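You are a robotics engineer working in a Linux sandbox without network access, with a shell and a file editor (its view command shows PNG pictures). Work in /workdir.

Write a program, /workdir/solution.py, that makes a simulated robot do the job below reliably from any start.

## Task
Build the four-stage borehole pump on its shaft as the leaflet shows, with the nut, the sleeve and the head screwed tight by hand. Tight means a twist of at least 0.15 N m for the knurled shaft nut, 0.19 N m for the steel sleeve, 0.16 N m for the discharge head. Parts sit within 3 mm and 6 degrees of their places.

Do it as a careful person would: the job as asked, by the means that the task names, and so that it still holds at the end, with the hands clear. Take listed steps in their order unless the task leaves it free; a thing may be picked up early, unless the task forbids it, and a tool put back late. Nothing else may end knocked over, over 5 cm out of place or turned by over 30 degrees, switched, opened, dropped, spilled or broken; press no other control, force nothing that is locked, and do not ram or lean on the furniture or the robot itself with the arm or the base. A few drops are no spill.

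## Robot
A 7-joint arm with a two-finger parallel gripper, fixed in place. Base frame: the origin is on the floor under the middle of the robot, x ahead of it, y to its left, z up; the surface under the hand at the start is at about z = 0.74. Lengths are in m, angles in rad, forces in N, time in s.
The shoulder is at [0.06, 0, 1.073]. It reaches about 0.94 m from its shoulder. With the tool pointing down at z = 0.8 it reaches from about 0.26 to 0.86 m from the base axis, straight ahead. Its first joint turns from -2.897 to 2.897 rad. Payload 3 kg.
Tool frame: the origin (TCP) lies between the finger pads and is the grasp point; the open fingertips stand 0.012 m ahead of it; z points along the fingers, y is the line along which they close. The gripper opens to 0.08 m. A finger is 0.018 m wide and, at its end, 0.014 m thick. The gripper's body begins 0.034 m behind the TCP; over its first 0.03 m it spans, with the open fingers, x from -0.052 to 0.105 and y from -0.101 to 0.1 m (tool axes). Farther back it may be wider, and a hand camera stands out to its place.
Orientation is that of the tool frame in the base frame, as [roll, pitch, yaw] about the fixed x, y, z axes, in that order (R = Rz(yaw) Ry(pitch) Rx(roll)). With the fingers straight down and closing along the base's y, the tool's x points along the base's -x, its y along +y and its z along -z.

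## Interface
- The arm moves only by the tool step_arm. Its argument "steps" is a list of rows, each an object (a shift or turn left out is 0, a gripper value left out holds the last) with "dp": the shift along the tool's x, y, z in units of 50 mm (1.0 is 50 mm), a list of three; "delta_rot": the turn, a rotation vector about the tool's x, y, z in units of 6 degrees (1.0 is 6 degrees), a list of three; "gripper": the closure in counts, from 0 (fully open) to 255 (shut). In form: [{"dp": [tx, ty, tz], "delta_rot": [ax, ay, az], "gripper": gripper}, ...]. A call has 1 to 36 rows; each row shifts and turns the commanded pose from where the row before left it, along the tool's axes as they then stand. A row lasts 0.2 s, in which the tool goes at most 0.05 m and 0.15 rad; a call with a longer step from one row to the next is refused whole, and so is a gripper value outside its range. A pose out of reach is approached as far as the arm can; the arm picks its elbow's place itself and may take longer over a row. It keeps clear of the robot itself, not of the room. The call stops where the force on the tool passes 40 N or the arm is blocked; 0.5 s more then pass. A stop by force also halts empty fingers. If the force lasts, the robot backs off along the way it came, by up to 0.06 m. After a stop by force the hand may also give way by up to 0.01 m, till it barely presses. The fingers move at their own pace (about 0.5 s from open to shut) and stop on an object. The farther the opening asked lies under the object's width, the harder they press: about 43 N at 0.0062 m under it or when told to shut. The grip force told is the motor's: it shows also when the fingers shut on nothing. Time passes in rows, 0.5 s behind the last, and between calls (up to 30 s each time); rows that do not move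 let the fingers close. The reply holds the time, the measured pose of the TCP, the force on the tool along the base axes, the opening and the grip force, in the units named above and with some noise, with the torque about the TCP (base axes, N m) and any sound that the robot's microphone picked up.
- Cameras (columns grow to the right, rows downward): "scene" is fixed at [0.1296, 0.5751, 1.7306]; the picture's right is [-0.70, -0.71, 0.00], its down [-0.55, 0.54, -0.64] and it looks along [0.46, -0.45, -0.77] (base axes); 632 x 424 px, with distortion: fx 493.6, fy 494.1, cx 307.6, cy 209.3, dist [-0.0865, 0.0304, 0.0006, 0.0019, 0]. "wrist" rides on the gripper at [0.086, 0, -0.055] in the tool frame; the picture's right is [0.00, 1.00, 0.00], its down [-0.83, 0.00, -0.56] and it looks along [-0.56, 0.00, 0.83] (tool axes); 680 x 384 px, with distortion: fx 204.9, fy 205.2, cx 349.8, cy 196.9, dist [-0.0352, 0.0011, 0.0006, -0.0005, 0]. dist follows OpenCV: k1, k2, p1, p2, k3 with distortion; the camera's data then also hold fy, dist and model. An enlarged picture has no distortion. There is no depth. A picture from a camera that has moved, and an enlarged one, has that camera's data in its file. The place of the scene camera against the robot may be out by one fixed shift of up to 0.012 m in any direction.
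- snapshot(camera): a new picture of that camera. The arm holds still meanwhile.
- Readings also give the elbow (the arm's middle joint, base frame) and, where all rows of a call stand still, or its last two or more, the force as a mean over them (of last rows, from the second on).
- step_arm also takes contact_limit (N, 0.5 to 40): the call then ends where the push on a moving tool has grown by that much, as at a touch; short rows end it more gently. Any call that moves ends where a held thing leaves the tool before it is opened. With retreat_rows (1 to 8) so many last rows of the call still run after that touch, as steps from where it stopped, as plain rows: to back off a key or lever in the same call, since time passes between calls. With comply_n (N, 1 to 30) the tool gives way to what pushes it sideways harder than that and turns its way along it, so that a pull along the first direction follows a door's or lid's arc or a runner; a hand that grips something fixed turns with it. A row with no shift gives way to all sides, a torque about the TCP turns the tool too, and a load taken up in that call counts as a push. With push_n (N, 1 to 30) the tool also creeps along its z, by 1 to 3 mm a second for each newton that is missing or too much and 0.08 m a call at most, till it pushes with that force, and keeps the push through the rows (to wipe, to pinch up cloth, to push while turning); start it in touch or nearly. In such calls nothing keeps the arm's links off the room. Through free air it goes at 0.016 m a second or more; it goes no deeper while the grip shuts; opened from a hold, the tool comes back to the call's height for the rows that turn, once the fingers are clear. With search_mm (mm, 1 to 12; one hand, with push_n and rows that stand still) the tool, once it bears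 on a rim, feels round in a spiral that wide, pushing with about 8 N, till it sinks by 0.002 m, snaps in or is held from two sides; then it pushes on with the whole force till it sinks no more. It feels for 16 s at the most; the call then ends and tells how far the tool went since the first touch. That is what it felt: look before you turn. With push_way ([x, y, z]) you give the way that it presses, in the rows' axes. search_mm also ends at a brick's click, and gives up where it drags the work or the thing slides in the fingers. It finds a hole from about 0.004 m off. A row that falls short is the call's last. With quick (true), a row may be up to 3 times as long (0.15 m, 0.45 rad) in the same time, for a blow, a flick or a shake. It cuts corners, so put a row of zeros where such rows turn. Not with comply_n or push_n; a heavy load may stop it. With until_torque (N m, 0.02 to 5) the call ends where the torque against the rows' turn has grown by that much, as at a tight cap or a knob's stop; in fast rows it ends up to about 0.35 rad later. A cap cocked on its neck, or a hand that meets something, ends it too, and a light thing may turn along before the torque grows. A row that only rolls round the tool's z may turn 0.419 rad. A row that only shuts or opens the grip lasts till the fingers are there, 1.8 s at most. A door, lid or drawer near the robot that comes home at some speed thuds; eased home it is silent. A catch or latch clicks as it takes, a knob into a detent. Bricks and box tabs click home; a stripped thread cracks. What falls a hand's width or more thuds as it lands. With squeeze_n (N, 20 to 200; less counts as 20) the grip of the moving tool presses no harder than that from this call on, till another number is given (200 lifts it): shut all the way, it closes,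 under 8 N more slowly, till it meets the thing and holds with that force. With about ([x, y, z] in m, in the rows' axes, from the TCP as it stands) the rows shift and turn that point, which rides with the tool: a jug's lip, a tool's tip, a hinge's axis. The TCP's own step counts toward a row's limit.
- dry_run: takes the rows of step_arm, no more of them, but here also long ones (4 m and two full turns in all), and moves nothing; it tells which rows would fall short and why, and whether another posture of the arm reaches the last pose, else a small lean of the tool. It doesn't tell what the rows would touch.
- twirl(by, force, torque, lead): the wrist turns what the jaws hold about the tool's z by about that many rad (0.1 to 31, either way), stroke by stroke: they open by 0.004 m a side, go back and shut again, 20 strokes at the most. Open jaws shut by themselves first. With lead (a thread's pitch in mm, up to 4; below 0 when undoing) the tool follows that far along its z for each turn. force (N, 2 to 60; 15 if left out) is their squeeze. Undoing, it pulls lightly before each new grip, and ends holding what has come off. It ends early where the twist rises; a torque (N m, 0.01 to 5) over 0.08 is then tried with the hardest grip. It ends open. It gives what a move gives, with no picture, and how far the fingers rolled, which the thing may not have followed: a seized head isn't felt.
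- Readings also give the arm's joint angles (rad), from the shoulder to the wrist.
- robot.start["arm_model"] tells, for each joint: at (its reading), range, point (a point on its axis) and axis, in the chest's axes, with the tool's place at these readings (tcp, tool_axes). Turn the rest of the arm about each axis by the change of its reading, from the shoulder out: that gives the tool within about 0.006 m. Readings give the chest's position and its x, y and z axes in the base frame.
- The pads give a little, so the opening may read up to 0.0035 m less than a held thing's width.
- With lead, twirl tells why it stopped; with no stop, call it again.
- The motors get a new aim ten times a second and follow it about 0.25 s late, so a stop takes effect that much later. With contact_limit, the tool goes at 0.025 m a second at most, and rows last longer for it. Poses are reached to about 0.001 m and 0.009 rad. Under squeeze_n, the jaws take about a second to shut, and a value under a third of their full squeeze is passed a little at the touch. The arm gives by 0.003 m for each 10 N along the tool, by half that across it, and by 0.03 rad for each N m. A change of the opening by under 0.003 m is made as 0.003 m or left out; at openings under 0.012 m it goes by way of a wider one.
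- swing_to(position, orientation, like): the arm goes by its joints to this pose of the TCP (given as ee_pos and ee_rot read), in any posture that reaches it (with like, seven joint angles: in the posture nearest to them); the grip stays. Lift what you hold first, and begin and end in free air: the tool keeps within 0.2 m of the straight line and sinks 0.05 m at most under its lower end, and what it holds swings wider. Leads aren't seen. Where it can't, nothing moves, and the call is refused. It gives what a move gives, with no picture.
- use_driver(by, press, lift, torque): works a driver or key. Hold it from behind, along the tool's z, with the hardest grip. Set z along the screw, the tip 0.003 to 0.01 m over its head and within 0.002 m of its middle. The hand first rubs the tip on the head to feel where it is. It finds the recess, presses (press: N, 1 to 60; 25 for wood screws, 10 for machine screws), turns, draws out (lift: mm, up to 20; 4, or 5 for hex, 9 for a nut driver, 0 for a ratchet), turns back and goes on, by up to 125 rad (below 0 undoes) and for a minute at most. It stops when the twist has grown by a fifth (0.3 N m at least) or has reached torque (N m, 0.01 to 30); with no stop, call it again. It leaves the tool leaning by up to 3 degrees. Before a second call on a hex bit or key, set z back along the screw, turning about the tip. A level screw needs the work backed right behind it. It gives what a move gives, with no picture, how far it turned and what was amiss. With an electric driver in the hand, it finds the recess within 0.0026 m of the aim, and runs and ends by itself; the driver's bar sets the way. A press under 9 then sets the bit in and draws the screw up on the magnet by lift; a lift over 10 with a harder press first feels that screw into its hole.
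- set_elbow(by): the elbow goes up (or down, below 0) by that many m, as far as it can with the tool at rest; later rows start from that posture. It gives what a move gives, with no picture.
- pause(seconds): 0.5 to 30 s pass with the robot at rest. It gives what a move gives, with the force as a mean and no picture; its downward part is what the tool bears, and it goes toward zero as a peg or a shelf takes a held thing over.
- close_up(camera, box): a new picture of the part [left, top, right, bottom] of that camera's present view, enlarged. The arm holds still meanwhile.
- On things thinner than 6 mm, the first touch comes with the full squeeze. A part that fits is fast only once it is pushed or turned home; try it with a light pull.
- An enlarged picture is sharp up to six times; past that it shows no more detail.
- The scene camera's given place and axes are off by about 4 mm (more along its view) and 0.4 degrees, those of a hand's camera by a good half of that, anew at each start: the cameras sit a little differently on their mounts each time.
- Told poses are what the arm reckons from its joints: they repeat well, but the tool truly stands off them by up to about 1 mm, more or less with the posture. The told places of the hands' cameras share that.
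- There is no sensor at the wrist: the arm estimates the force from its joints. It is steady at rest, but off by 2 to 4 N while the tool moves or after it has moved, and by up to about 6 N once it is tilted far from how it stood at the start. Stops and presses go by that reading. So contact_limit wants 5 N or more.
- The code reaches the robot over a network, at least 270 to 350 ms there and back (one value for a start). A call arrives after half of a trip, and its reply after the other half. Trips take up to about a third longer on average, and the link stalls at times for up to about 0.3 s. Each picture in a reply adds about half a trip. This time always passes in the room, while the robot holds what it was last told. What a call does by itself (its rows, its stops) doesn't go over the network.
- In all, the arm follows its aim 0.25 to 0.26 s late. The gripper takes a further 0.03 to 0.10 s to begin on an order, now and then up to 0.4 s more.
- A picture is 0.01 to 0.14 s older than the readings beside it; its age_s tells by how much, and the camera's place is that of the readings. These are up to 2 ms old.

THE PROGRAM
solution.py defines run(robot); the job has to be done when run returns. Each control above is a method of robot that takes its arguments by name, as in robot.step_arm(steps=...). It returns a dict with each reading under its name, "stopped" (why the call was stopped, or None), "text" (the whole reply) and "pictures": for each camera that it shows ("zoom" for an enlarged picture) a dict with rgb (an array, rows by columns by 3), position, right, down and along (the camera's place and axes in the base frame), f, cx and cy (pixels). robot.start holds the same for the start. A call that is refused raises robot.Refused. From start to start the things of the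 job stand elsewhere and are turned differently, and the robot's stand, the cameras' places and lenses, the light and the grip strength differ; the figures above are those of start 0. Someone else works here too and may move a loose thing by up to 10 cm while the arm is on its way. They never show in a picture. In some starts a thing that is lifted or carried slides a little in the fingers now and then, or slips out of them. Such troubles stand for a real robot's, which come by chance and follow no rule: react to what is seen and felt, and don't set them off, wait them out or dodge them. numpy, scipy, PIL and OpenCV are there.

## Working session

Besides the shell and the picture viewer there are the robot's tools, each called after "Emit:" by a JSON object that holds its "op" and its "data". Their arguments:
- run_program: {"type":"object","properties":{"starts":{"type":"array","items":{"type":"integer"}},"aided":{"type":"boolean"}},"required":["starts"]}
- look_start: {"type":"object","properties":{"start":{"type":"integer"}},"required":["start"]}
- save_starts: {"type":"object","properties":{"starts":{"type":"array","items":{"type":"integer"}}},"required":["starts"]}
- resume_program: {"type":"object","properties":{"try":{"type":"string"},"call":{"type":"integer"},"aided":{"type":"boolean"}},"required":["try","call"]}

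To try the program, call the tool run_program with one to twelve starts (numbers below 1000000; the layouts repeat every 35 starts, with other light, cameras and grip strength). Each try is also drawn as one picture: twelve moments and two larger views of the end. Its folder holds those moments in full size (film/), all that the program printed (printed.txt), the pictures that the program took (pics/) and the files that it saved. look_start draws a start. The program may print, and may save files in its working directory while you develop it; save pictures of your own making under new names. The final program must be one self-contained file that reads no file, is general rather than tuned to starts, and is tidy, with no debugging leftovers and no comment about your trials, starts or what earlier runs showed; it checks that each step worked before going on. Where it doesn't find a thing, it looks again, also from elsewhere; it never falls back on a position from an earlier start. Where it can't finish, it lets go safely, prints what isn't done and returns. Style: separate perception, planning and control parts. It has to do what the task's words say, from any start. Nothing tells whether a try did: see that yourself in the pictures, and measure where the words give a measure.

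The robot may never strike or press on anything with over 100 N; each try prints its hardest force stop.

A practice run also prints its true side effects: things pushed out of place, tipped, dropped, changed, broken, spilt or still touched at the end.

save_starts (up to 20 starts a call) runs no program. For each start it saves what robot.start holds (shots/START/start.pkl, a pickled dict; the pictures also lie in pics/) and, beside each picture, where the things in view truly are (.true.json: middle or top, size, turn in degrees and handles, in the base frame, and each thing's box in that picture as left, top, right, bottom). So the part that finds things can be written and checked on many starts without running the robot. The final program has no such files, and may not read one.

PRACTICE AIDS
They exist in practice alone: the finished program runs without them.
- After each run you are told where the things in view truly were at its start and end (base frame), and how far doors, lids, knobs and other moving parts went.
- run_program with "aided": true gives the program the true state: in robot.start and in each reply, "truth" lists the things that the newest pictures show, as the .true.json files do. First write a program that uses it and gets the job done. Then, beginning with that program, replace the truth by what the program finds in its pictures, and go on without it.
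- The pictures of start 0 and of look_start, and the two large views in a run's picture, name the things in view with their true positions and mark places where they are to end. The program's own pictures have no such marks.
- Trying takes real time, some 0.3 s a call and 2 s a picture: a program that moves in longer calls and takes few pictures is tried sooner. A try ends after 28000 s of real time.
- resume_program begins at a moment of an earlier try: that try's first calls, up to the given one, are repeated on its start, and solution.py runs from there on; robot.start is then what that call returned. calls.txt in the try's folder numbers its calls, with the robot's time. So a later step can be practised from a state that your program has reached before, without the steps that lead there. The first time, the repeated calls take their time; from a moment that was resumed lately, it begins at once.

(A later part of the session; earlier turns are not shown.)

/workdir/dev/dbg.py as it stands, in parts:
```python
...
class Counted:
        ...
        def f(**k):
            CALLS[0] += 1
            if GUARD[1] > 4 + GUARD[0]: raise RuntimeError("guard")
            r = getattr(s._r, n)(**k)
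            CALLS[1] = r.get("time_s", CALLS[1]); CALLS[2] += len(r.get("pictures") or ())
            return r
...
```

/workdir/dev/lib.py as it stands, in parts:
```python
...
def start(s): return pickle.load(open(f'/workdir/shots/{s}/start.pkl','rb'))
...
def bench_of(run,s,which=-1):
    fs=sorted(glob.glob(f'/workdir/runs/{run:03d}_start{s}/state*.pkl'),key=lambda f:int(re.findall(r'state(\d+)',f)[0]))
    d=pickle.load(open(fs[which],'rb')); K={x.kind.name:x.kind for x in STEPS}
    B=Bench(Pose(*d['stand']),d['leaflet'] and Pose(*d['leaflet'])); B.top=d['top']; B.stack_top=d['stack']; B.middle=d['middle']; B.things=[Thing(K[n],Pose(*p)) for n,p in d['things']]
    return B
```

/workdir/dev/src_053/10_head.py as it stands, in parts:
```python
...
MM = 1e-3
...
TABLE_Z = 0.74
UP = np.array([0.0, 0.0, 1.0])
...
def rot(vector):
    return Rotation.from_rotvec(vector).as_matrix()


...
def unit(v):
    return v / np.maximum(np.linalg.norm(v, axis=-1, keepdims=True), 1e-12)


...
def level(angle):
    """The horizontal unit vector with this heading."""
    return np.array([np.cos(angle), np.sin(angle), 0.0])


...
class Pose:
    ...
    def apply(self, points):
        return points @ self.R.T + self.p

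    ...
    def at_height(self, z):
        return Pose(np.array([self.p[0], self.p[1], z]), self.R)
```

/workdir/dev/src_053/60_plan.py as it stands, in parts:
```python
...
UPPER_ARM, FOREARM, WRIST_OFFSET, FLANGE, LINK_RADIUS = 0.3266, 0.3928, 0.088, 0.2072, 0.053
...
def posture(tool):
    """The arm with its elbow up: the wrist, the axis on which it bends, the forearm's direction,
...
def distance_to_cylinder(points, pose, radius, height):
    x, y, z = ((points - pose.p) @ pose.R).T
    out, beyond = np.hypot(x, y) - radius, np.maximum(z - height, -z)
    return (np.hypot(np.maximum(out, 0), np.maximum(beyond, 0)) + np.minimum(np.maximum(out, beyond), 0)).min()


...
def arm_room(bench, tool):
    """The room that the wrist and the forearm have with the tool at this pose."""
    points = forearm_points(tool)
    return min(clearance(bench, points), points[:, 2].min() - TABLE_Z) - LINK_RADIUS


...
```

Emit:
{"op": "run_program", "data": {"starts": [117,118,119,120,121,122,123,124,140,141,142,143]}}

```text
start 117: the program ran to its end; ended at 1676 s after 665 calls; force stops 0; side effects: none; picture: runs/054_start117/film.png
truly, at the start (base frame, m): stage impeller middle [0.52, 0.201, 0.751], turned -172.0 degrees; diffuser bowl middle [0.44, 0.275, 0.751], turned -44.0 degrees; stage impeller middle [0.41, 0.398, 0.751], turned 122.0 degrees; diffuser bowl middle [0.602, 0.166, 0.751], turned 64.0 degrees; stage impeller middle [0.761, 0.403, 0.751], turned 14.0 degrees; diffuser bowl middle [0.586, 0.494, 0.751], turned -5.0 degrees; stage impeller middle [0.39, 0.589, 0.751], turned -127.0 degrees; diffuser bowl middle [0.741, 0.239, 0.751], turned 180.0 degrees; shaft bush middle [0.739, 0.477, 0.746], turned -142.0 degrees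; valve seat middle [0.463, 0.533, 0.758], turned 138.0 degrees; check valve middle [0.42, 0.66, 0.752], turned 75.0 degrees; knurled shaft nut middle [0.686, 0.439, 0.746], turned 57.0 degrees; steel sleeve middle [0.712, 0.099, 0.768], turned -31.0 degrees; discharge head middle [0.7, 0.337, 0.759], turned -19.0 degrees
truly, at the end (base frame, m): valve seat middle [0.57, 0.357, 0.899], turned 120.0 degrees; check valve middle [0.57, 0.356, 0.925], turned 49.0 degrees; steel sleeve middle [0.569, 0.357, 0.856], turned -136.0 degrees; discharge head middle [0.569, 0.357, 0.939], turned -26.0 degrees; leaflet middle [0.789, 0.63, 0.873], turned -41.0 degrees
mp [ 0.2905 -0.1413  0.5396] 0.4688037551897844 0.95
[660 1645 p133]    feel [0.1002 0.3501 0.2604] [-1.1  0.2  1.6]
[661 1646 p133]    settle [0.0002 0.2501 0.3604] [-0.2839  0.4629  0.2812]
[662 1672 p133]    ! the twist at the wrist rose to the torque asked for None [0.5693 0.357  0.9555] [-1.2 -0.2  0.4] 0.0654 
[662 1672 p133]    twirl [0.5693 0.357  0.9555] 0.0654 2.112 3
[664 1673 p134]   on pump [-0.1556  0.3436 -0.0792] 0.2793615208792559 0.96
The pump is built.
END [665, 1675.5, 134]

start 118: the program ran to its end; ended at 1512 s after 582 calls; force stops 0; side effects: none; picture: runs/054_start118/film.png
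truly, at the start (base frame, m): stage impeller middle [0.516, -0.24, 0.751], turned 18.0 degrees; diffuser bowl middle [0.726, -0.229, 0.751], turned 5.0 degrees; stage impeller middle [0.689, -0.14, 0.751], turned 97.0 degrees; diffuser bowl middle [0.59, -0.316, 0.751], turned 91.0 degrees; stage impeller middle [0.481, -0.12, 0.751], turned 171.0 degrees; diffuser bowl middle [0.407, -0.23, 0.751], turned -113.0 degrees; stage impeller middle [0.646, -0.237, 0.751], turned -12.0 degrees; diffuser bowl middle [0.562, -0.441, 0.751], turned -76.0 degrees; shaft bush middle [0.584, 0.036, 0.746], turned 56.0 degrees; valve seat middle [0.654, 0.165, 0.758], turned -120.0 degrees; check valve middle [0.653, 0.011, 0.752], turned 47.0 degrees; knurled shaft nut middle [0.776, -0.09, 0.746], turned 90.0 degrees; steel sleeve middle [0.605, -0.554, 0.768], turned -10.0 degrees; discharge head middle [0.717, -0.395, 0.759], turned 39.0 degrees
truly, at the end (base frame, m): valve seat middle [0.605, -0.151, 0.899], turned -140.0 degrees; check valve middle [0.605, -0.151, 0.925], turned 26.0 degrees; steel sleeve middle [0.605, -0.15, 0.856], turned -59.0 degrees; discharge head middle [0.605, -0.15, 0.939], turned 41.0 degrees; leaflet middle [0.928, -0.02, 0.873], turned -85.0 degrees
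 -0.1695  0.2503] 0.26856608795855136 0.94
[576 1483 p117]    feel [-0.0416  0.4294  0.2497] [-1.8  0.8  1.1]
[578 1485 p117]    settle [-0.3416  0.4294  0.0497] [0.0861 0.2738 0.4815]
[579 1508 p117]    ! the twist at the wrist rose to the torque asked for None [ 0.6051 -0.1502  0.955 ] [-1.7 -1.9  1. ] 0.0648 
[579 1508 p117]    twirl [ 0.6051 -0.1502  0.955 ] 0.0648 0.593 3
[581 1510 p118]   on pump [-0.1001  0.0769  0.3212] 0.29748572735832435 0.97
The pump is built.
END [582, 1511.9, 118]

start 119: the program ran to its end; ended at 1394 s after 558 calls; force stops 0; side effects: none; picture: runs/054_start119/film.png
truly, at the start (base frame, m): stage impeller middle [0.45, 0.629, 0.751], turned 91.0 degrees; diffuser bowl middle [0.857, 0.27, 0.751], turned -20.0 degrees; stage impeller middle [0.584, 0.592, 0.751], turned 177.0 degrees; diffuser bowl middle [0.892, 0.166, 0.751], turned -64.0 degrees; stage impeller middle [0.427, 0.503, 0.751], turned -154.0 degrees; diffuser bowl middle [0.791, 0.111, 0.751], turned 173.0 degrees; stage impeller middle [0.388, 0.37, 0.751], turned 175.0 degrees; diffuser bowl middle [0.455, 0.221, 0.751], turned -74.0 degrees; shaft bush middle [0.74, 0.336, 0.746], turned -109.0 degrees; valve seat middle [0.377, 0.571, 0.758], turned -84.0 degrees; check valve middle [0.614, 0.537, 0.752], turned 41.0 degrees; knurled shaft nut middle [0.537, 0.487, 0.746], turned 178.0 degrees; steel sleeve middle [0.663, 0.168, 0.768], turned -172.0 degrees; discharge head middle [0.745, 0.453, 0.759], turned -125.0 degrees
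truly, at the end (base frame, m): valve seat middle [0.569, 0.358, 0.899], turned -109.0 degrees; check valve middle [0.569, 0.358, 0.925], turned 35.0 degrees; steel sleeve middle [0.569, 0.357, 0.856], turned 155.0 degrees; discharge head middle [0.569, 0.357, 0.939], turned -135.0 degrees; leaflet middle [0.817, 0.631, 0.873], turned -35.0 degrees
0.073  -0.2355  0.7595] 0.42905399273150757 0.96
[552 1364 p115]    feel [-0.1528 -0.6561 -0.0595] [ 0.7  0.5 -1.7]
[554 1367 p115]    settle [0.1472 0.4439 0.0405] [-0.5371  0.0804 -0.0446]
[555 1390 p115]    ! the twist at the wrist rose to the torque asked for None [0.5692 0.3573 0.9556] [ 0.1 -0.1  1.7] 0.0652 
[555 1390 p115]    twirl [0.5692 0.3573 0.9556] 0.0652 0.576 3
[557 1391 p116]   on pump [-0.1721  0.1331  0.2057] 0.40818922012020215 0.98
The pump is built.
END [558, 1393.8, 116]

start 120: the program ran to its end; ended at 1006 s after 404 calls; force stops 0; side effects: none; picture: runs/054_start120/film.png
truly, at the start (base frame, m): stage impeller middle [0.717, 0.227, 0.751], turned 88.0 degrees; diffuser bowl middle [0.551, 0.089, 0.751], turned 150.0 degrees; stage impeller middle [0.773, 0.101, 0.751], turned 81.0 degrees; diffuser bowl middle [0.67, -0.182, 0.751], turned 128.0 degrees; stage impeller middle [0.798, -0.128, 0.751], turned -133.0 degrees; diffuser bowl middle [0.615, -0.297, 0.751], turned -178.0 degrees; stage impeller middle [0.664, 0.075, 0.751], turned 14.0 degrees; diffuser bowl middle [0.454, -0.425, 0.751], turned 16.0 degrees; shaft bush middle [0.825, 0.045, 0.746], turned -109.0 degrees; valve seat middle [0.446, 0.157, 0.758], turned 151.0 degrees; check valve middle [0.532, -0.18, 0.752], turned -34.0 degrees; knurled shaft nut middle [0.674, -0.011, 0.746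], turned 123.0 degrees; steel sleeve middle [0.423, -0.106, 0.768], turned 179.0 degrees; discharge head middle [0.754, -0.227, 0.759], turned -95.0 degrees
truly, at the end (base frame, m): valve seat middle [0.605, -0.1, 0.899], turned 120.0 degrees; check valve middle [0.606, -0.099, 0.925], turned -25.0 degrees; steel sleeve middle [0.605, -0.1, 0.856], turned 112.0 degrees; discharge head middle [0.605, -0.1, 0.939], turned -91.0 degrees; leaflet middle [0.967, -0.154, 0.873], turned -88.0 degrees
mp [-0.0933 -0.2005  0.2606] 0.5386651512044921 0.96
[399 976 p87]    feel [-0.4116 -0.1707  0.2394] [-1.3 -1.7  0.8]
[400 977 p87]    settle [-0.3116 -0.1707  0.3394] [0.162  0.0668 0.3832]
[401 1001 p87]    ! the twist at the wrist rose to the torque asked for None [ 0.605  -0.1009  0.9556] [-1.6 -1.2  1.9] 0.0651 
[401 1001 p87]    twirl [ 0.605  -0.1009  0.9556] 0.0651 1.03 3
[403 1003 p88]   on pump [ 0.2406  0.1185 -0.2537] 0.3386158433870659 0.97
The pump is built.
END [404, 1005.3, 88]

start 121: the program ran to its end; ended at 1093 s after 462 calls; force stops 0; side effects: none; picture: runs/054_start121/film.png
truly, at the start (base frame, m): stage impeller middle [0.671, -0.304, 0.751], turned 143.0 degrees; diffuser bowl middle [0.467, -0.437, 0.751], turned 158.0 degrees; stage impeller middle [0.596, 0.002, 0.751], turned 40.0 degrees; diffuser bowl middle [0.434, -0.175, 0.751], turned -52.0 degrees; stage impeller middle [0.76, 0.189, 0.751], turned 87.0 degrees; diffuser bowl middle [0.499, -0.013, 0.751], turned 7.0 degrees; stage impeller middle [0.7, -0.004, 0.751], turned -140.0 degrees; diffuser bowl middle [0.593, -0.325, 0.751], turned 87.0 degrees; shaft bush middle [0.523, -0.249, 0.746], turned 178.0 degrees; valve seat middle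 [0.573, 0.133, 0.758], turned -17.0 degrees; check valve middle [0.733, 0.063, 0.752], turned 18.0 degrees; knurled shaft nut middle [0.794, 0.012, 0.746], turned 27.0 degrees; steel sleeve middle [0.785, -0.433, 0.768], turned -175.0 degrees; discharge head middle [0.763, -0.142, 0.759], turned 25.0 degrees
truly, at the end (base frame, m): valve seat middle [0.605, -0.15, 0.899], turned -38.0 degrees; check valve middle [0.604, -0.15, 0.925], turned -2.0 degrees; steel sleeve middle [0.605, -0.15, 0.856], turned -89.0 degrees; discharge head middle [0.605, -0.15, 0.939], turned 20.0 degrees; leaflet middle [0.965, -0.099, 0.873], turned -98.0 degrees
pump [ 0.0004 -0.1239  0.5994] 0.28465433832413745 0.94
[457 1064 p91]    feel [0.2804 0.4806 0.0006] [-0.3 -0.3  0.4]
[458 1066 p91]    settle [0.0804 0.4806 0.1006] [ 0.0221 -0.2047 -0.1517]
[459 1089 p91]    ! the twist at the wrist rose to the torque asked for None [ 0.6053 -0.1493  0.9551] [ 0.6 -0.1  1. ] 0.0645 
[459 1089 p91]    twirl [ 0.6053 -0.1493  0.9551] 0.0645 1.03 3
[461 1091 p92]   on pump [0.0096 0.0314 0.2919] 0.40070556770845306 0.92
The pump is built.
END [462, 1093.3, 92]

start 122: the program ran to its end; ended at 1991 s after 806 calls; force stops 0; side effects: none; picture: runs/054_start122/film.png
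truly, at the start (base frame, m): stage impeller middle [0.501, 0.564, 0.751], turned 3.0 degrees; diffuser bowl middle [0.605, 0.333, 0.751], turned -101.0 degrees; stage impeller middle [0.416, 0.446, 0.751], turned 31.0 degrees; diffuser bowl middle [0.587, 0.201, 0.751], turned -82.0 degrees; stage impeller middle [0.708, 0.34, 0.751], turned 157.0 degrees; diffuser bowl middle [0.453, 0.285, 0.751], turned -102.0 degrees; stage impeller middle [0.314, 0.475, 0.751], turned -126.0 degrees; diffuser bowl middle [0.709, 0.18, 0.751], turned -128.0 degrees; shaft bush middle [0.599, 0.487, 0.746], turned 42.0 degrees; valve seat middle [0.375, 0.658, 0.758], turned -92.0 degrees; check valve middle [0.464, 0.713, 0.752], turned 25.0 degrees; knurled shaft nut middle [0.555, 0.504, 0.746], turned -62.0 degrees; steel sleeve middle [0.858, 0.353, 0.768], turned 88.0 degrees; discharge head middle [0.677, 0.467, 0.759], turned 169.0 degrees
truly, at the end (base frame, m): valve seat middle [0.534, 0.392, 0.899], turned -117.0 degrees; check valve middle [0.533, 0.391, 0.925], turned -4.0 degrees; steel sleeve middle [0.534, 0.393, 0.856], turned -6.0 degrees; discharge head middle [0.534, 0.393, 0.939], turned 33.0 degrees; leaflet middle [0.737, 0.705, 0.873], turned -50.0 degrees
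.1236 -0.2235  0.1109] 0.3551802423691412 0.97
[798 1961 p172]    feel [ 0.4802  0.2354 -0.3109] [-0.7 -1.9  0.6]
[802 1965 p172]    settle [ 0.4802 -0.1646  0.5891] [-0.3756 -0.2493 -0.1112]
[803 1987 p172]    ! the twist at the wrist rose to the torque asked for None [0.5342 0.392  0.9556] [-0.8 -0.7 -0.7] 0.0648 
[803 1987 p172]    twirl [0.5342 0.392  0.9556] 0.0648 0.593 3
[805 1988 p173]   on pump [ 0.0906  0.361  -0.1586] 0.3776164346015312 0.97
The pump is built.
END [806, 1990.6, 173]

start 123: the program ran to its end; ended at 1609 s after 660 calls; force stops 0; side effects: none; picture: runs/054_start123/film.png
truly, at the start (base frame, m): stage impeller middle [0.413, 0.448, 0.751], turned 172.0 degrees; diffuser bowl middle [0.541, 0.145, 0.751], turned 3.0 degrees; stage impeller middle [0.596, 0.422, 0.751], turned 139.0 degrees; diffuser bowl middle [0.775, 0.256, 0.751], turned -42.0 degrees; stage impeller middle [0.621, 0.069, 0.751], turned -155.0 degrees; diffuser bowl middle [0.746, 0.052, 0.751], turned 88.0 degrees; stage impeller middle [0.746, 0.345, 0.751], turned -14.0 degrees; diffuser bowl middle [0.618, 0.146, 0.751], turned -120.0 degrees; shaft bush middle [0.451, 0.389, 0.746], turned 178.0 degrees; valve seat middle [0.488, 0.289, 0.758], turned 15.0 degrees; check valve middle [0.697, 0.48, 0.752], turned -175.0 degrees; knurled shaft nut middle [0.666, 0.354, 0.746], turned -132.0 degrees; steel sleeve middle [0.489, 0.041, 0.768], turned -27.0 degrees; discharge head middle [0.778, 0.167, 0.759], turned 15.0 degrees
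truly, at the end (base frame, m): valve seat middle [0.605, 0.25, 0.899], turned 16.0 degrees; check valve middle [0.605, 0.249, 0.925], turned -175.0 degrees; steel sleeve middle [0.605, 0.25, 0.856], turned -106.0 degrees; discharge head middle [0.605, 0.25, 0.939], turned 21.0 degrees; leaflet middle [0.953, 0.267, 0.873], turned -85.0 degrees
p [0.2607 0.0651 0.7011] 0.3880602926527709 0.97
[651 1576 p135]    feel [-0.109   0.4828  0.4989] [ 1.7  0.4 -1.5]
[656 1582 p135]    settle [-0.309  -0.2172  0.0989] [-0.0169  0.0161  0.3066]
[657 1605 p135]    ! the twist at the wrist rose to the torque asked for None [0.6049 0.2502 0.9546] [ 1.2 -1.7 -1.1] 0.0651 
[657 1605 p135]    twirl [0.6049 0.2502 0.9546] 0.0651 1.117 3
[659 1607 p136]   on pump [0.0028 0.1175 0.0226] 0.23595766625419523 0.96
The pump is built.
END [660, 1608.8, 136]

start 124: the program ran to its end; ended at 1570 s after 588 calls; force stops 0; side effects: none; picture: runs/054_start124/film.png
truly, at the start (base frame, m): stage impeller middle [0.798, 0.21, 0.751], turned -173.0 degrees; diffuser bowl middle [0.653, 0.123, 0.751], turned -20.0 degrees; stage impeller middle [0.648, 0.244, 0.751], turned -106.0 degrees; diffuser bowl middle [0.575, -0.152, 0.751], turned -29.0 degrees; stage impeller middle [0.659, -0.184, 0.751], turned 88.0 degrees; diffuser bowl middle [0.572, -0.276, 0.751], turned -27.0 degrees; stage impeller middle [0.517, 0.046, 0.751], turned 48.0 degrees; diffuser bowl middle [0.477, -0.147, 0.751], turned 103.0 degrees; shaft bush middle [0.711, 0.001, 0.746], turned -35.0 degrees; valve seat middle [0.459, -0.05, 0.758], turned -118.0 degrees; check valve middle [0.582, 0.245, 0.752], turned -92.0 degrees; knurled shaft nut middle [0.725, -0.048, 0.746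], turned -69.0 degrees; steel sleeve middle [0.704, -0.288, 0.768], turned 31.0 degrees; discharge head middle [0.799, -0.054, 0.759], turned 94.0 degrees
truly, at the end (base frame, m): valve seat middle [0.605, -0.051, 0.899], turned -117.0 degrees; check valve middle [0.605, -0.051, 0.925], turned -122.0 degrees; steel sleeve middle [0.605, -0.05, 0.856], turned -21.0 degrees; discharge head middle [0.605, -0.05, 0.939], turned 81.0 degrees; leaflet middle [0.965, -0.065, 0.873], turned -83.0 degrees
.1342 0.0264 0.2734] 0.32596360347229725 0.97
[583 1540 p118]    feel [-0.2186  0.1098 -0.0734] [0.5 0.6 0.4]
[584 1541 p118]    settle [-0.2186  0.3098 -0.5734] [-0.3789  0.285   0.0147]
[585 1566 p118]    ! the twist at the wrist rose to the torque asked for None [ 0.6044 -0.0514  0.955 ] [-0.2 -1.5  0.3] 0.0644 
[585 1566 p118]    twirl [ 0.6044 -0.0514  0.955 ] 0.0644 0.716 3
[587 1567 p119]   on pump [0.0231 0.221  0.4123] 0.32115889517262064 0.97
The pump is built.
END [588, 1569.8, 119]

start 140: the program ran to its end; ended at 1693 s after 659 calls; force stops 0; side effects: none; picture: runs/054_start140/film.png
truly, at the start (base frame, m): stage impeller middle [0.402, 0.199, 0.751], turned 1.0 degrees; diffuser bowl middle [0.645, -0.311, 0.751], turned 102.0 degrees; stage impeller middle [0.703, 0.239, 0.751], turned -90.0 degrees; diffuser bowl middle [0.811, -0.159, 0.751], turned -10.0 degrees; stage impeller middle [0.553, -0.101, 0.751], turned -120.0 degrees; diffuser bowl middle [0.815, -0.275, 0.751], turned 4.0 degrees; stage impeller middle [0.788, 0.467, 0.751], turned 145.0 degrees; diffuser bowl middle [0.685, -0.169, 0.751], turned 63.0 degrees; shaft bush middle [0.543, 0.178, 0.746], turned 46.0 degrees; valve seat middle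 [0.501, 0.114, 0.758], turned 88.0 degrees; check valve middle [0.774, 0.327, 0.752], turned 113.0 degrees; knurled shaft nut middle [0.735, 0.165, 0.746], turned -165.0 degrees; steel sleeve middle [0.54, -0.221, 0.768], turned 14.0 degrees; discharge head middle [0.733, -0.046, 0.759], turned 142.0 degrees
truly, at the end (base frame, m): valve seat middle [0.655, 0.1, 0.899], turned 81.0 degrees; check valve middle [0.656, 0.1, 0.925], turned 92.0 degrees; steel sleeve middle [0.655, 0.1, 0.856], turned 40.0 degrees; discharge head middle [0.655, 0.1, 0.939], turned 130.0 degrees; leaflet middle [0.99, 0.138, 0.873], turned -85.0 degrees
2454 -0.1306  0.4778] 0.34871735421887096 0.95
[654 1663 p131]    feel [-0.3801  0.4218 -0.3778] [ 0.4 -0.4 -0.9]
[655 1664 p131]    settle [ 0.3199 -0.0782 -0.0778] [ 0.0466 -0.0785 -0.1433]
[656 1689 p131]    ! the twist at the wrist rose to the torque asked for None [0.6551 0.1001 0.955 ] [ 0.2 -0.7 -0.9] 0.0646 
[656 1689 p131]    twirl [0.6551 0.1001 0.955 ] 0.0646 2.112 3
[658 1691 p132]   on pump [-0.0952  0.2261  0.1605] 0.3390114111459397 0.94
The pump is built.
END [659, 1693.1, 132]

start 141: the program ran to its end; ended at 1182 s after 490 calls; force stops 0; side effects: none; picture: runs/054_start141/film.png
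truly, at the start (base frame, m): stage impeller middle [0.43, 0.338, 0.751], turned 95.0 degrees; diffuser bowl middle [0.532, 0.357, 0.751], turned 31.0 degrees; stage impeller middle [0.19, 0.396, 0.751], turned 77.0 degrees; diffuser bowl middle [0.653, 0.322, 0.751], turned -137.0 degrees; stage impeller middle [0.328, 0.602, 0.751], turned 143.0 degrees; diffuser bowl middle [0.333, 0.379, 0.751], turned 134.0 degrees; stage impeller middle [0.259, 0.432, 0.751], turned 111.0 degrees; diffuser bowl middle [0.69, 0.237, 0.751], turned -164.0 degrees; shaft bush middle [0.589, 0.581, 0.746], turned 170.0 degrees; valve seat middle [0.301, 0.809, 0.758], turned 29.0 degrees; check valve middle [0.42, 0.554, 0.752], turned 115.0 degrees; knurled shaft nut middle [0.539, 0.534, 0.746], turned -105.0 degrees; steel sleeve middle [0.778, 0.343, 0.768], turned 129.0 degrees; discharge head middle [0.603, 0.486, 0.759], turned 64.0 degrees
truly, at the end (base frame, m): valve seat middle [0.463, 0.464, 0.899], turned -1.0 degrees; check valve middle [0.463, 0.463, 0.925], turned 114.0 degrees; steel sleeve middle [0.463, 0.463, 0.856], turned -22.0 degrees; discharge head middle [0.463, 0.463, 0.939], turned 45.0 degrees; leaflet middle [0.656, 0.734, 0.873], turned -47.0 degrees
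 on pump [ 0.3094 -0.1513  0.698 ] 0.4628728572086181 0.96
[485 1153 p94]    feel [ 0.0385  0.0235 -0.698 ] [ 0.9 -0.8  2.3]
[486 1154 p94]    settle [0.2385 0.2235 0.602 ] [ 0.0085 -0.2465 -0.1456]
[487 1178 p94]    ! the twist at the wrist rose to the torque asked for None [0.463  0.4636 0.9554] [ 1.8 -0.5 -1.2] 0.0651 
[487 1178 p94]    twirl [0.463  0.4636 0.9554] 0.0651 2.112 3
[489 1180 p95]   on pump [0.1604 0.2844 0.2228] 0.3060028659910306 0.97
The pump is built.
END [490, 1182.3, 95]

start 142: the program ran to its end; ended at 1142 s after 474 calls; force stops 1, the hardest at 40 N; side effects: none; picture: runs/054_start142/film.png
truly, at the start (base frame, m): stage impeller middle [0.65, -0.171, 0.751], turned -155.0 degrees; diffuser bowl middle [0.588, -0.407, 0.751], turned -130.0 degrees; stage impeller middle [0.48, 0.219, 0.751], turned 85.0 degrees; diffuser bowl middle [0.421, -0.25, 0.751], turned -109.0 degrees; stage impeller middle [0.669, 0.155, 0.751], turned 80.0 degrees; diffuser bowl middle [0.78, -0.309, 0.751], turned -109.0 degrees; stage impeller middle [0.442, -0.009, 0.751], turned 16.0 degrees; diffuser bowl middle [0.524, -0.163, 0.751], turned 7.0 degrees; shaft bush middle [0.717, 0.079, 0.746], turned 62.0 degrees; valve seat middle [0.579, 0.219, 0.758], turned -45.0 degrees; check valve middle [0.53, 0.05, 0.752], turned -60.0 degrees; knurled shaft nut middle [0.789, 0.002, 0.746], turned 39.0 degrees; steel sleeve middle [0.555, -0.293, 0.768], turned -154.0 degrees; discharge head middle [0.755, -0.112, 0.759], turned -133.0 degrees
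truly, at the end (base frame, m): valve seat middle [0.605, -0.05, 0.899], turned -76.0 degrees; check valve middle [0.604, -0.051, 0.925], turned -73.0 degrees; steel sleeve middle [0.605, -0.05, 0.856], turned -92.0 degrees; discharge head middle [0.605, -0.05, 0.939], turned 153.0 degrees; leaflet middle [0.933, 0.046, 0.873], turned -91.0 degrees
72 -0.3468  0.4726] 0.2545231880688097 0.97
[468 1111 p101]    feel [0.1905 0.4318 0.9274] [-1.   0.1  0.4]
[470 1114 p101]    settle [ 0.1905  0.3318 -0.5726] [ 0.2194  0.2762 -0.2506]
[471 1138 p101]    ! the twist at the wrist rose to the torque asked for None [ 0.6044 -0.0499  0.9549] [ 0.1  0.3 -1.2] 0.0653 
[471 1138 p101]    twirl [ 0.6044 -0.0499  0.9549] 0.0653 1.658 3
[473 1140 p102]   on pump [ 0.2073  0.2176 -0.1979] 0.2778096354069569 0.98
The pump is built.
END [474, 1142.2, 102]

start 143: the program ran to its end; ended at 1562 s after 607 calls; force stops 0; side effects: none; picture: runs/054_start143/film.png
truly, at the start (base frame, m): stage impeller middle [0.62, -0.213, 0.751], turned -87.0 degrees; diffuser bowl middle [0.736, -0.218, 0.751], turned -36.0 degrees; stage impeller middle [0.637, 0.206, 0.751], turned -94.0 degrees; diffuser bowl middle [0.416, -0.124, 0.751], turned -172.0 degrees; stage impeller middle [0.701, 0.19, 0.751], turned -80.0 degrees; diffuser bowl middle [0.593, -0.391, 0.751], turned -41.0 degrees; stage impeller middle [0.501, -0.015, 0.751], turned -68.0 degrees; diffuser bowl middle [0.797, -0.316, 0.751], turned -158.0 degrees; shaft bush middle [0.556, 0.316, 0.746], turned 29.0 degrees; valve seat middle [0.705, 0.089, 0.758], turned 109.0 degrees; check valve middle [0.56, 0.103, 0.752], turned -171.0 degrees; knurled shaft nut middle [0.745, -0.076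, 0.746], turned -22.0 degrees; steel sleeve middle [0.44, -0.342, 0.768], turned 35.0 degrees; discharge head middle [0.675, -0.31, 0.759], turned -91.0 degrees
truly, at the end (base frame, m): valve seat middle [0.605, -0.101, 0.899], turned 109.0 degrees; check valve middle [0.605, -0.101, 0.925], turned 170.0 degrees; steel sleeve middle [0.605, -0.1, 0.856], turned 2.0 degrees; discharge head middle [0.605, -0.1, 0.939], turned -70.0 degrees; leaflet middle [0.942, 0.015, 0.873], turned -101.0 degrees
157 -0.0596  0.3134] 0.25564008747176026 0.93
[600 1532 p119]    feel [0.3932 0.7386 0.1866] [-1.4  0.2  0.3]
[603 1535 p119]    settle [-0.5068  0.1386  0.4866] [ 0.1082  0.0445 -0.2108]
[604 1558 p119]    ! the twist at the wrist rose to the torque asked for None [ 0.6049 -0.1008  0.9561] [-1.9  1.1 -1.1] 0.0652 
[604 1558 p119]    twirl [ 0.6049 -0.1008  0.9561] 0.0652 0.593 3
[606 1560 p120]   on pump [0.0964 0.0866 0.138 ] 0.34806726496089974 0.98
The pump is built.
END [607, 1562.2, 120]
```

```bash
cd /workdir; cat > dev/short.sh <<'P'
#!/bin/bash
for d in $(ls -d /workdir/runs/$(printf %03d $1)_start*); do echo "== ${d##*start}"; grep -E "^Step|^Stopped|   ! |short|side grasp" $d/printed.txt | grep -v "twist at the wrist\|changed by as much\|held thing left\|come off its thread\|dry" | cut -c1-150; done
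P
chmod +x dev/short.sh; dev/short.sh 54
```

```text
== 117
Step 13: the steel sleeve slipped in the fingers.
Step 13: no thread is found; the steel sleeve has to be turned over.
== 118
Step 13: no thread is found; the steel sleeve has to be turned over.
== 119
Step 1: the stage impeller slipped in the fingers.
Step 1: the hand touched something on its way to the stage impeller.
Step 1: the hand touched something on its way to the stage impeller.
== 120
Step 7: the fingers missed the stage impeller.
== 121
Step 2: the diffuser bowl is not in its place.
[76 135 p27]   side grasp [-0.27  0.57  0.82 -1.31 -0.01  1.58]
== 122
Step 6: the diffuser bowl is no longer where it was.
Step 9: the shaft bush slipped in the fingers.
Step 14: the discharge head slipped in the fingers.
[500 1105 p114]    ! stopped in row 8: the arm was blocked (forearm on something outside);  None [0.6589 0.5404 0.7844] [-2.5 -1.6 -0.5] 0.076 [ 0.916
Step 14: the hand touched something on its way to the discharge head.
Step 14: the hand touched something on its way to the discharge head.
[518 1164 p118]    ! stopped in row 8: the arm was blocked (forearm on something outside);  None [0.6484 0.5462 0.7903] [-3.3 -2.  -1.5] 0.076 [ 0.95 
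Step 14: the hand touched something on its way to the discharge head.
[527 1195 p120]    ! stopped in row 6: the arm was blocked (forearm on something outside);  None [0.6682 0.5361 0.7772] [-2.2 -0.6 -1. ] 0.076 [ 1.02 
Step 14: the hand touched something on its way to the discharge head.
[528 1198 p120]    ! stopped in row 2: the arm was blocked; the commanded pose is now the m None [0.6686 0.5358 0.7841] [-0.7 -2.4 -1.7] 0.076 [ 1.02 
[528 1198 p120]    short [ 0.72  0.81  0.78 -0.82 -0.78  2.33] [ 0.72  0.81  1.   -0.82 -0.78  2.33] [1.023, 1.157, -0.3, 1.222, -1.454, 0.668, -0.887
Step 14: the arm did not get where it was sent.
[537 1226 p122]    ! stopped in row 8: the arm was blocked (forearm on something outside);  None [0.6525 0.5442 0.7911] [-0.9 -1.7  0. ] 0.076 [ 0.99 
Step 14: the hand touched something on its way to the discharge head.
[546 1255 p124]    ! stopped in row 8: the arm was blocked (forearm on something outside);  None [0.6532 0.5431 0.7813] [-1.2 -1.7  1.9] 0.076 [ 0.96 
Step 14: the hand touched something on its way to the discharge head.
Step 14: the hand touched something on its way to the discharge head.
Step 13: no thread is found; the steel sleeve has to be turned over.
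Step 13: the steel sleeve slipped in the fingers.
== 123
Step 12: the check valve slipped in the fingers.
Step 13: the steel sleeve slipped in the fingers.
Step 13: no thread is found; the steel sleeve has to be turned over.
== 124
Step 13: no thread is found; the steel sleeve has to be turned over.
== 140
[315 703 p68]    ! it turns too hard, or the strokes slip, at about 0.27 N m None [0.6552 0.1    0.908 ] [-0.5 -1.1 -1.9] 0.0336 
Step 13: the steel sleeve slipped in the fingers.
Step 13: no thread is found; the steel sleeve has to be turned over.
== 141
== 142
Step 7: the stage impeller slipped in the fingers.
[442 1002 p93]    ! stopped in row 1: the force on the tool passed its limit at 40 N (the  None [ 0.6049 -0.0477  0.974 ] [-0.8  2.4  1.1] 0.0 
Step 14: the discharge head slipped in the fingers.
== 143
Step 8: the diffuser bowl is no longer where it was.
Step 13: no thread is found; the steel sleeve has to be turned over.
```

```bash
cd /workdir; awk -F'[][ ]' '($2>=478 && $2<=600) || /^Step 14/' runs/054_start122/printed.txt | grep -v "^ee_\|^force\|^time\|STEP" | cut -c1-230 | head -80
```

```text
Step 14: the discharge head slipped in the fingers.
[483 1067 p110] survey [('head', 0.679, 0.525)]
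[485 1072 p111]   on pump [ 0.08  0.08 -1.85] 0.5977921026395964 0.41
[487 1073 p112]   on pump [ 0.08  0.2  -1.88] 0.1312098483042647 0.43
[489 1077 p112]    feel [ 1.0802 -0.5646 -0.    ] [ 0.4 -1.2  0.1]
[490 1078 p112]    probe 0.0264 0.025799999999999997 0.2
[494 1086 p113]   look discharge head [0.6713 0.5256 0.7592] [-7.61  0.88] 180 [0.59, 0.59, 0.97]
[495 1086 p113]   grasp [ 0.71  0.81  0.77 -0.77 -0.41  2.07] False 0.076 10.6
[497 1099 p113]    elbow [ 0.95  0.77 -0.12  1.27 -0.92  1.   -1.41] [0.23, 0.2211, 1.2419] time_s: 1099.1
[499 1101 p114]   hover [ 1.38 -0.01] 0.99
[500 1105 p114]    ! stopped in row 8: the arm was blocked (forearm on something outside);  None [0.6589 0.5404 0.7844] [-2.5 -1.6 -0.5] 0.076 [ 0.916  1.094 -0.183  1.25  -1.161  0.55  -1.232]
[500 1105 p114]    feel [-13.82  14.81  17.  ] [-2.5 -1.6 -0.5]
Step 14: the hand touched something on its way to the discharge head.
[503 1114 p115]   look discharge head [0.6727 0.5289 0.7592] [-0.04  3.35] 180 [0.96, 0.62, 0.97]
[504 1114 p115]   grasp [ 0.71  0.81  0.77 -0.88 -0.57  2.14] False 0.076 10.6
[506 1128 p115]    elbow [ 1.    0.75 -0.16  1.36 -1.15  0.94 -1.26] [0.2201, 0.2239, 1.2491] time_s: 1128.2
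[508 1131 p116]   hover [1.58 0.39] 0.94
[509 1134 p116]    feel [-3.56  0.77  4.9 ] [ 0.3 -1.9  0.2]
Step 14: the hand touched something on its way to the discharge head.
[512 1143 p117]   look discharge head [0.6729 0.5293 0.7592] [-1.4  -0.01] 180 [0.96, 0.62, 0.97]
[513 1143 p117]   grasp [ 0.72  0.81  0.77 -0.83 -0.49  2.11] False 0.076 11.4
[515 1159 p117]    elbow [ 0.96  0.75 -0.1   1.33 -1.06  0.97 -1.33] [0.226, 0.2198, 1.248] time_s: 1158.8
[517 1161 p118]   hover [1.1173 0.0846] 0.94
[518 1164 p118]    ! stopped in row 8: the arm was blocked (forearm on something outside);  None [0.6484 0.5462 0.7903] [-3.3 -2.  -1.5] 0.076 [ 0.95  1.07 -0.22  1.3  -1.32  0.52 -1.1 ]
[518 1164 p118]    feel [-19.71  18.03  22.9 ] [-3.3 -2.  -1.5]
Step 14: the hand touched something on its way to the discharge head.
[521 1174 p119]   look discharge head [0.673  0.5291 0.7592] [-1.0049 -0.2647] 180 [0.97, 0.61, 0.97]
[522 1174 p119]   grasp [ 0.71  0.81  0.77 -0.94 -0.64  2.17] False 0.076 11.0
[524 1189 p119]    elbow [ 1.03  0.74 -0.19  1.39 -1.25  0.93 -1.19] [0.2151, 0.2262, 1.2509] time_s: 1188.9
[526 1191 p120]   hover [1.55 0.26] 0.93
[527 1195 p120]    ! stopped in row 6: the arm was blocked (forearm on something outside);  None [0.6682 0.5361 0.7772] [-2.2 -0.6 -1. ] 0.076 [ 1.02  1.18 -0.3   1.21 -1.45  0.67 -0.88]
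[527 1195 p120]    feel [-6.32  6.7   2.51] [-2.2 -0.6 -1. ]
Step 14: the hand touched something on its way to the discharge head.
[528 1198 p120]    ! stopped in row 2: the arm was blocked; the commanded pose is now the m None [0.6686 0.5358 0.7841] [-0.7 -2.4 -1.7] 0.076 [ 1.02  1.16 -0.3   1.22 -1.45  0.67 -0.89]
[528 1198 p120]    short [ 0.72  0.81  0.78 -0.82 -0.78  2.33] [ 0.72  0.81  1.   -0.82 -0.78  2.33] [1.023, 1.157, -0.3, 1.222, -1.454, 0.668, -0.887]
Step 14: the arm did not get where it was sent.
[531 1207 p121]   look discharge head [0.6729 0.5292 0.7592] [-1.62 -0.18] 180 [0.97, 0.59, 0.98]
[532 1207 p121]   grasp [ 0.71  0.81  0.77 -0.88 -0.57  2.15] False 0.076 10.6
[534 1221 p121]    elbow [ 0.99  0.74 -0.15  1.36 -1.16  0.94 -1.27] [0.221, 0.2219, 1.2501] time_s: 1220.9
[536 1223 p122]   hover [1.4  0.32] 0.94
[537 1226 p122]    ! stopped in row 8: the arm was blocked (forearm on something outside);  None [0.6525 0.5442 0.7911] [-0.9 -1.7  0. ] 0.076 [ 0.99  1.09 -0.26  1.29 -1.41  0.55 -0.99]
[537 1226 p122]    feel [-21.8   14.65  23.2 ] [-0.9 -1.7  0. ]
Step 14: the hand touched something on its way to the discharge head.
[540 1235 p123]   look discharge head [0.6729 0.5291 0.7592] [-1.35 -0.4 ] 180 [0.98, 0.63, 0.97]
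[541 1235 p123]   grasp [ 0.72  0.81  0.77 -0.82 -0.49  2.11] False 0.076 11.3
[543 1250 p123]    elbow [ 0.96  0.74 -0.1   1.33 -1.06  0.96 -1.33] [0.2262, 0.2189, 1.2499] time_s: 1249.5
[545 1252 p124]   hover [1.39 0.06] 0.95
[546 1255 p124]    ! stopped in row 8: the arm was blocked (forearm on something outside);  None [0.6532 0.5431 0.7813] [-1.2 -1.7  1.9] 0.076 [ 0.96  1.1  -0.23  1.27 -1.32  0.54 -1.08]
[546 1255 p124]    feel [-15.14  14.1   13.9 ] [-1.2 -1.7  1.9]
Step 14: the hand touched something on its way to the discharge head.
[549 1265 p125]   look discharge head [0.6728 0.5292 0.7592] [-1.51  0.01] 180 [0.98, 0.63, 0.97]
[550 1265 p125]   grasp [ 0.72  0.81  0.77 -0.83 -0.49  2.11] False 0.076 11.4
[552 1280 p125]    elbow [ 0.96  0.75 -0.11  1.33 -1.05  0.97 -1.34] [0.226, 0.2201, 1.2482] time_s: 1280.0
[554 1282 p126]   hover [1.35 0.13] 0.94
[555 1286 p126]    feel [-3.26 -0.36  6.6 ] [-1.3 -0.7  1.1]
Step 14: the hand touched something on its way to the discharge head.
[558 1295 p127]   look discharge head [0.6728 0.529  0.7592] [-1.34 -0.4 ] 180 [0.97, 0.62, 0.97]
[559 1295 p127]   grasp [ 0.71  0.81  0.77 -0.87 -0.58  2.15] False 0.076 10.6
[561 1309 p127]    elbow [ 0.99  0.74 -0.15  1.37 -1.16  0.93 -1.26] [0.2211, 0.2218, 1.251] time_s: 1308.7
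[563 1311 p128]   hover [1.54 0.31] 0.93
[564 1314 p128]    feel [-0.0736  0.0354  0.6006] [-2.  -0.9  2. ]
[565 1316 p128]    grip 0.0554 32.8
[566 1316 p128]   set down [1.09 0.55 0.77 0.26 0.   1.59] 105
[570 1325 p129]   in hand [-0.66  0.55 -1.63] [0.0037 0.1584 0.2668] 0.99
[571 1328 p129]    feel [-0.6416  0.4148  0.2642] [ 1.5 -1.9 -1.9]
[577 1339 p129]    swung [ 0.65 -0.02  0.46  2.07  0.01  1.09 -1.6 ]
[579 1340 p130]   look discharge head [0.3058 0.4933 0.7662] [3.93 5.34] 105 [0.8, 0.45, 0.42]
[580 1340 p130]   grasp [ 1.09  0.55  0.77 -0.96 -0.07  1.64] False 0.076 3.4
[583 1353 p131]   hover [1.56 0.06] 0.68
[584 1357 p131]    feel [-0.3929 -0.3156  0.6637] [-3.3 -2.5  2.3]
[585 1359 p131]    grip 0.0556 32.5
[586 1359 p131]   set down [1.1  0.55 0.76 0.52 0.   1.58] 20
[590 1367 p132]   in hand [-1.45  0.88  0.98] [-0.03 -0.23  3.16] 0.89
[591 1367 p132]   set down [1.1  0.55 0.76 0.52 0.01 1.58] 20
[593 1370 p133]   in hand [-0.9194 -0.1419  0.4965] [-0.0044 -0.0289 -0.3449] 0.88
[594 1373 p133]    feel [-0.1935  0.1253  0.0803] [ 0.6 -1.2 -2.5]
[600 1386 p133]    swung [ 0.74 -0.01  0.37  2.06  0.    1.1  -1.61]
```

View /workdir/runs/054_start122/film.png

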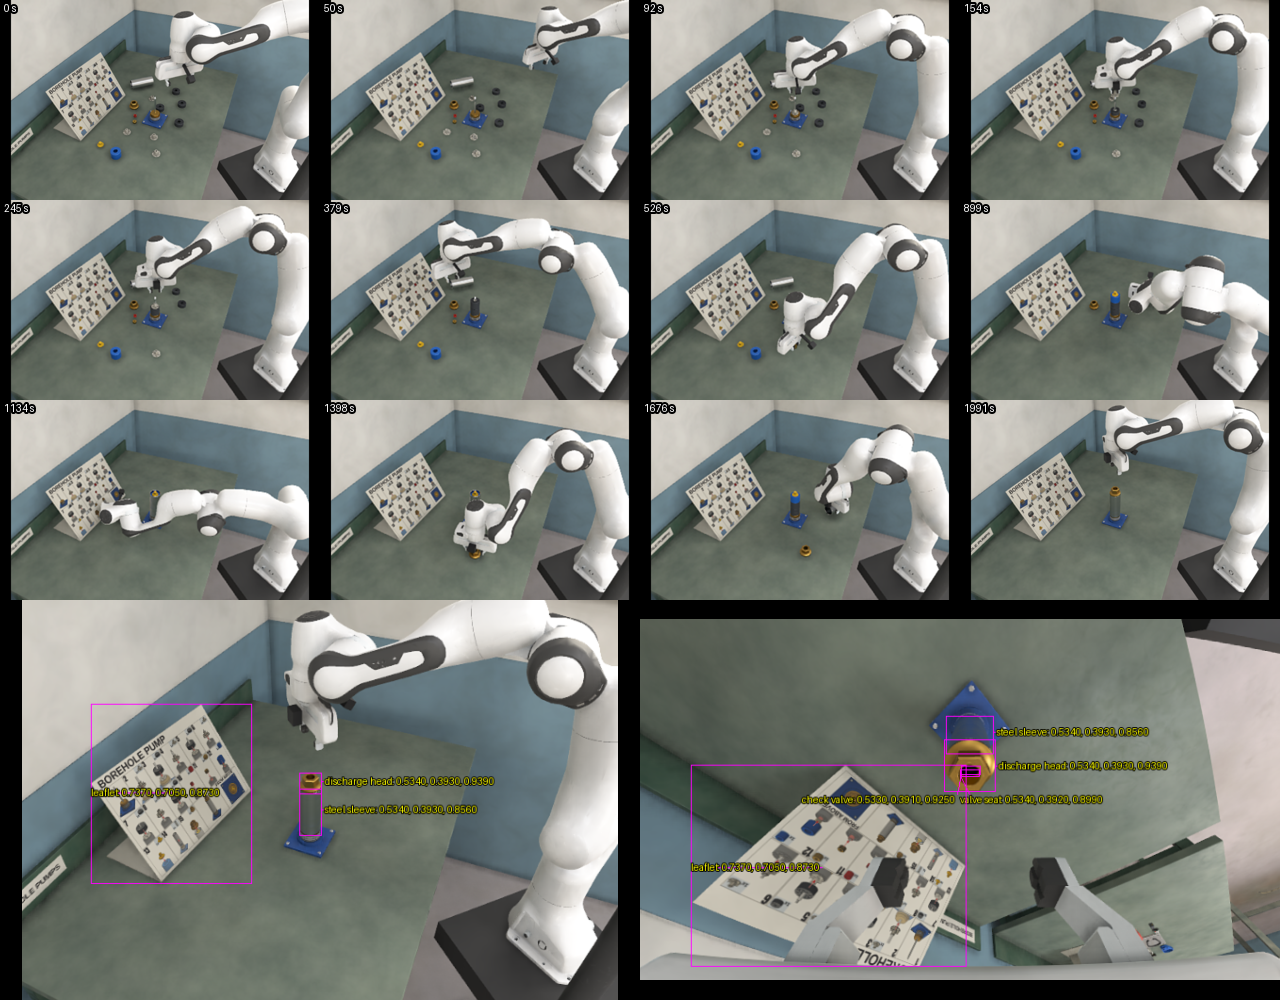

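```bash
cd /workdir; cat > /tmp/t.py <<'P'
exec(open('/workdir/dev/lib.py').read())
st=start(0); M=st['arm_model']; print(M)
P
python3 /tmp/t.py; grep -n "def fk" -A14 dev/*.py | head -40; grep -h "forearm on something" runs/0*/printed.txt | wc -l;  grep -l "forearm on something" runs/0*/printed.txt
```

```text
{'at': [-0.10699, -0.35465, -0.49061, 2.08864, -0.16703, 1.37375, -0.53861], 'range': [[-2.86234, 2.86234], [-1.72788, 1.72788], [-2.86234, 2.86234], [0.10472, 3.03687], [-2.86234, 2.86234], [-0.57596, 3.12414], [-3.64774, 2.07694]], 'point': [[0.06, 0.0, 0.0], [0.06, 0.0, 0.0], [-0.0491, 0.0117, 0.2963], [0.0146, -0.0342, 0.3216], [0.3446, -0.2471, 0.3253], [0.3446, -0.2471, 0.3253], [0.42, -0.292, 0.2181]], 'axis': [[0.0, 0.0, 1.0], [0.1068, 0.9943, 0.0], [-0.3453, 0.0371, 0.9378], [0.5335, 0.8298, 0.1636], [0.8418, -0.5021, -0.198], [0.5124, 0.8588, 0.0006], [-0.0017, 0.0017, -1.0]], 'slides': [False, False, False, False, False, False, False], 'tcp': [0.4198, -0.2919, 0.1181], 'tool_axes': [[-1.0, -0.0006, 0.0017], [-0.0006, 1.0, 0.0017], [-0.0017, 0.0017, -1.0]]}
8
runs/024_start0/printed.txt
runs/026_start2/printed.txt
runs/030_start2/printed.txt
runs/054_start122/printed.txt
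```

```bash
cd /workdir; cat >> dev/lib.py <<'P'
def fk(q):
    M=start(0)['arm_model']; T=Pose(np.array([0,0,1.073])); pts=[];ax=[]
    for a,p,n,v in zip(M['at'],M['point'],M['axis'],q):
        p=np.array(p);n=unit(np.array(n)); pts.append(T.apply(p)); ax.append(T.R@n)
        T=T@Pose(p,rot(n*(v-a)))@Pose(-p)
    return np.array(pts),np.array(ax),T@Pose(np.array(M['tcp']),np.array(M['tool_axes']).T)
P
cat > /tmp/t.py <<'P'
exec(open('/workdir/dev/lib.py').read())
fs=sorted(glob.glob('/workdir/runs/054_start122/state*.pkl')); k=[i for i,f in enumerate(fs) if int(f[-7:-4])>=500][0]
B=bench_of(54,122,k); print(B.stack_top,B.stand.p)
Q=[[0.916,1.094,-0.183,1.25,-1.161,0.55,-1.232],[0.95,1.07,-0.22,1.3,-1.32,0.52,-1.1],[1.02,1.18,-0.3,1.21,-1.45,0.67,-0.88],[0.99,1.09,-0.26,1.29,-1.41,0.55,-0.99],[0.96,1.1,-0.23,1.27,-1.32,0.54,-1.08]]
for q in Q:
    pts,ax,T=fk(q); w,h,f,_=posture(T)
    top=B.stand.at_height(B.stack_top).p
    F=np.array([-ax[4],ax[5],np.cross(-ax[4],ax[5])])
    print('tcp',T.p,'wrist err',(w-pts[4])/MM,'hinge',h@ax[5],'fore',f@ax[4],'room',round(arm_room(B,T),4))
    ring=np.vstack([top+0.028*level(a)-z*UP for a in np.arange(0,6.28,.1) for z in (0,0.01,0.02,0.04)]); L=(ring-pts[4])@F.T
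    i=np.hypot(L[:,1]-0.04,L[:,2]).argmin(); print('   nearest in forearm frame (back, hinge, third)',L[i], ring[i,2])
    balls = np.array([(-0.04, 0), (0, -0.003), (0, 0.04), (0, 0.085), (0.05, 0.08), (0.1, 0.07), (0.15, 0.055),(0.2, 0.035), (0.21, -0.005), (0.26, 0)])
    P_=pts[4]+balls@F[:2]; print('   true-frame ball rooms',np.array([distance_to_cylinder(p[None],B.stand,0.029,B.stack_top-TABLE_Z)-LINK_RADIUS for p in P_]))
P
python3 /tmp/t.py
```

```text
0.937 [0.5344 0.3916 0.74  ]
tcp [0.6589 0.5408 0.7852] wrist err [-3.9266 -1.3574 -4.109 ] hinge 0.9934523744609683 fore 0.995947781886164 room -0.0042
   nearest in forearm frame (back, hinge, third) [0.0057 0.0308 0.0495] 0.917
   true-frame ball rooms [ 0.0119 -0.0032 -0.0035  0.0081  0.0214  0.0421  0.0771  0.1204  0.1334  0.1793]
tcp [0.6516 0.5415 0.7886] wrist err [-4.5269 -3.074  -5.6677] hinge 0.9911905162507836 fore 0.9939321113937498 room -0.0049
   nearest in forearm frame (back, hinge, third) [-0.0003  0.0379  0.0457] 0.917
   true-frame ball rooms [ 0.0088 -0.0026 -0.0083 -0.001   0.0177  0.0431  0.0815  0.1269  0.1415  0.1875]
tcp [0.6677 0.5325 0.7712] wrist err [-2.8889 -3.8869 -4.8687] hinge 0.9919137247332815 fore 0.9888031592111427 room 0.0047
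   nearest in forearm frame (back, hinge, third) [0.0098 0.0436 0.0559] 0.897
   true-frame ball rooms [ 0.0248  0.0154  0.0008 -0.0035  0.0161  0.0396  0.0694  0.1104  0.1236  0.1685]
tcp [0.6521 0.543  0.7871] wrist err [-4.0326 -4.0588 -5.93  ] hinge 0.9906262324659773 fore 0.9914688451375748 room 0.001
   nearest in forearm frame (back, hinge, third) [-0.0134  0.0523  0.0482] 0.897
   true-frame ball rooms [ 0.0156  0.0056 -0.0042 -0.0025  0.0176  0.0429  0.0808  0.1261  0.1414  0.1869]
tcp [0.6536 0.5428 0.7812] wrist err [-4.2024 -3.0094 -5.3772] hinge 0.9915742967643881 fore 0.9934085739294696 room -0.0004
   nearest in forearm frame (back, hinge, third) [-0.0087  0.0463  0.049 ] 0.897
   true-frame ball rooms [ 0.0134  0.0013 -0.0048  0.0007  0.0185  0.0414  0.0771  0.1211  0.1349  0.1808]
```

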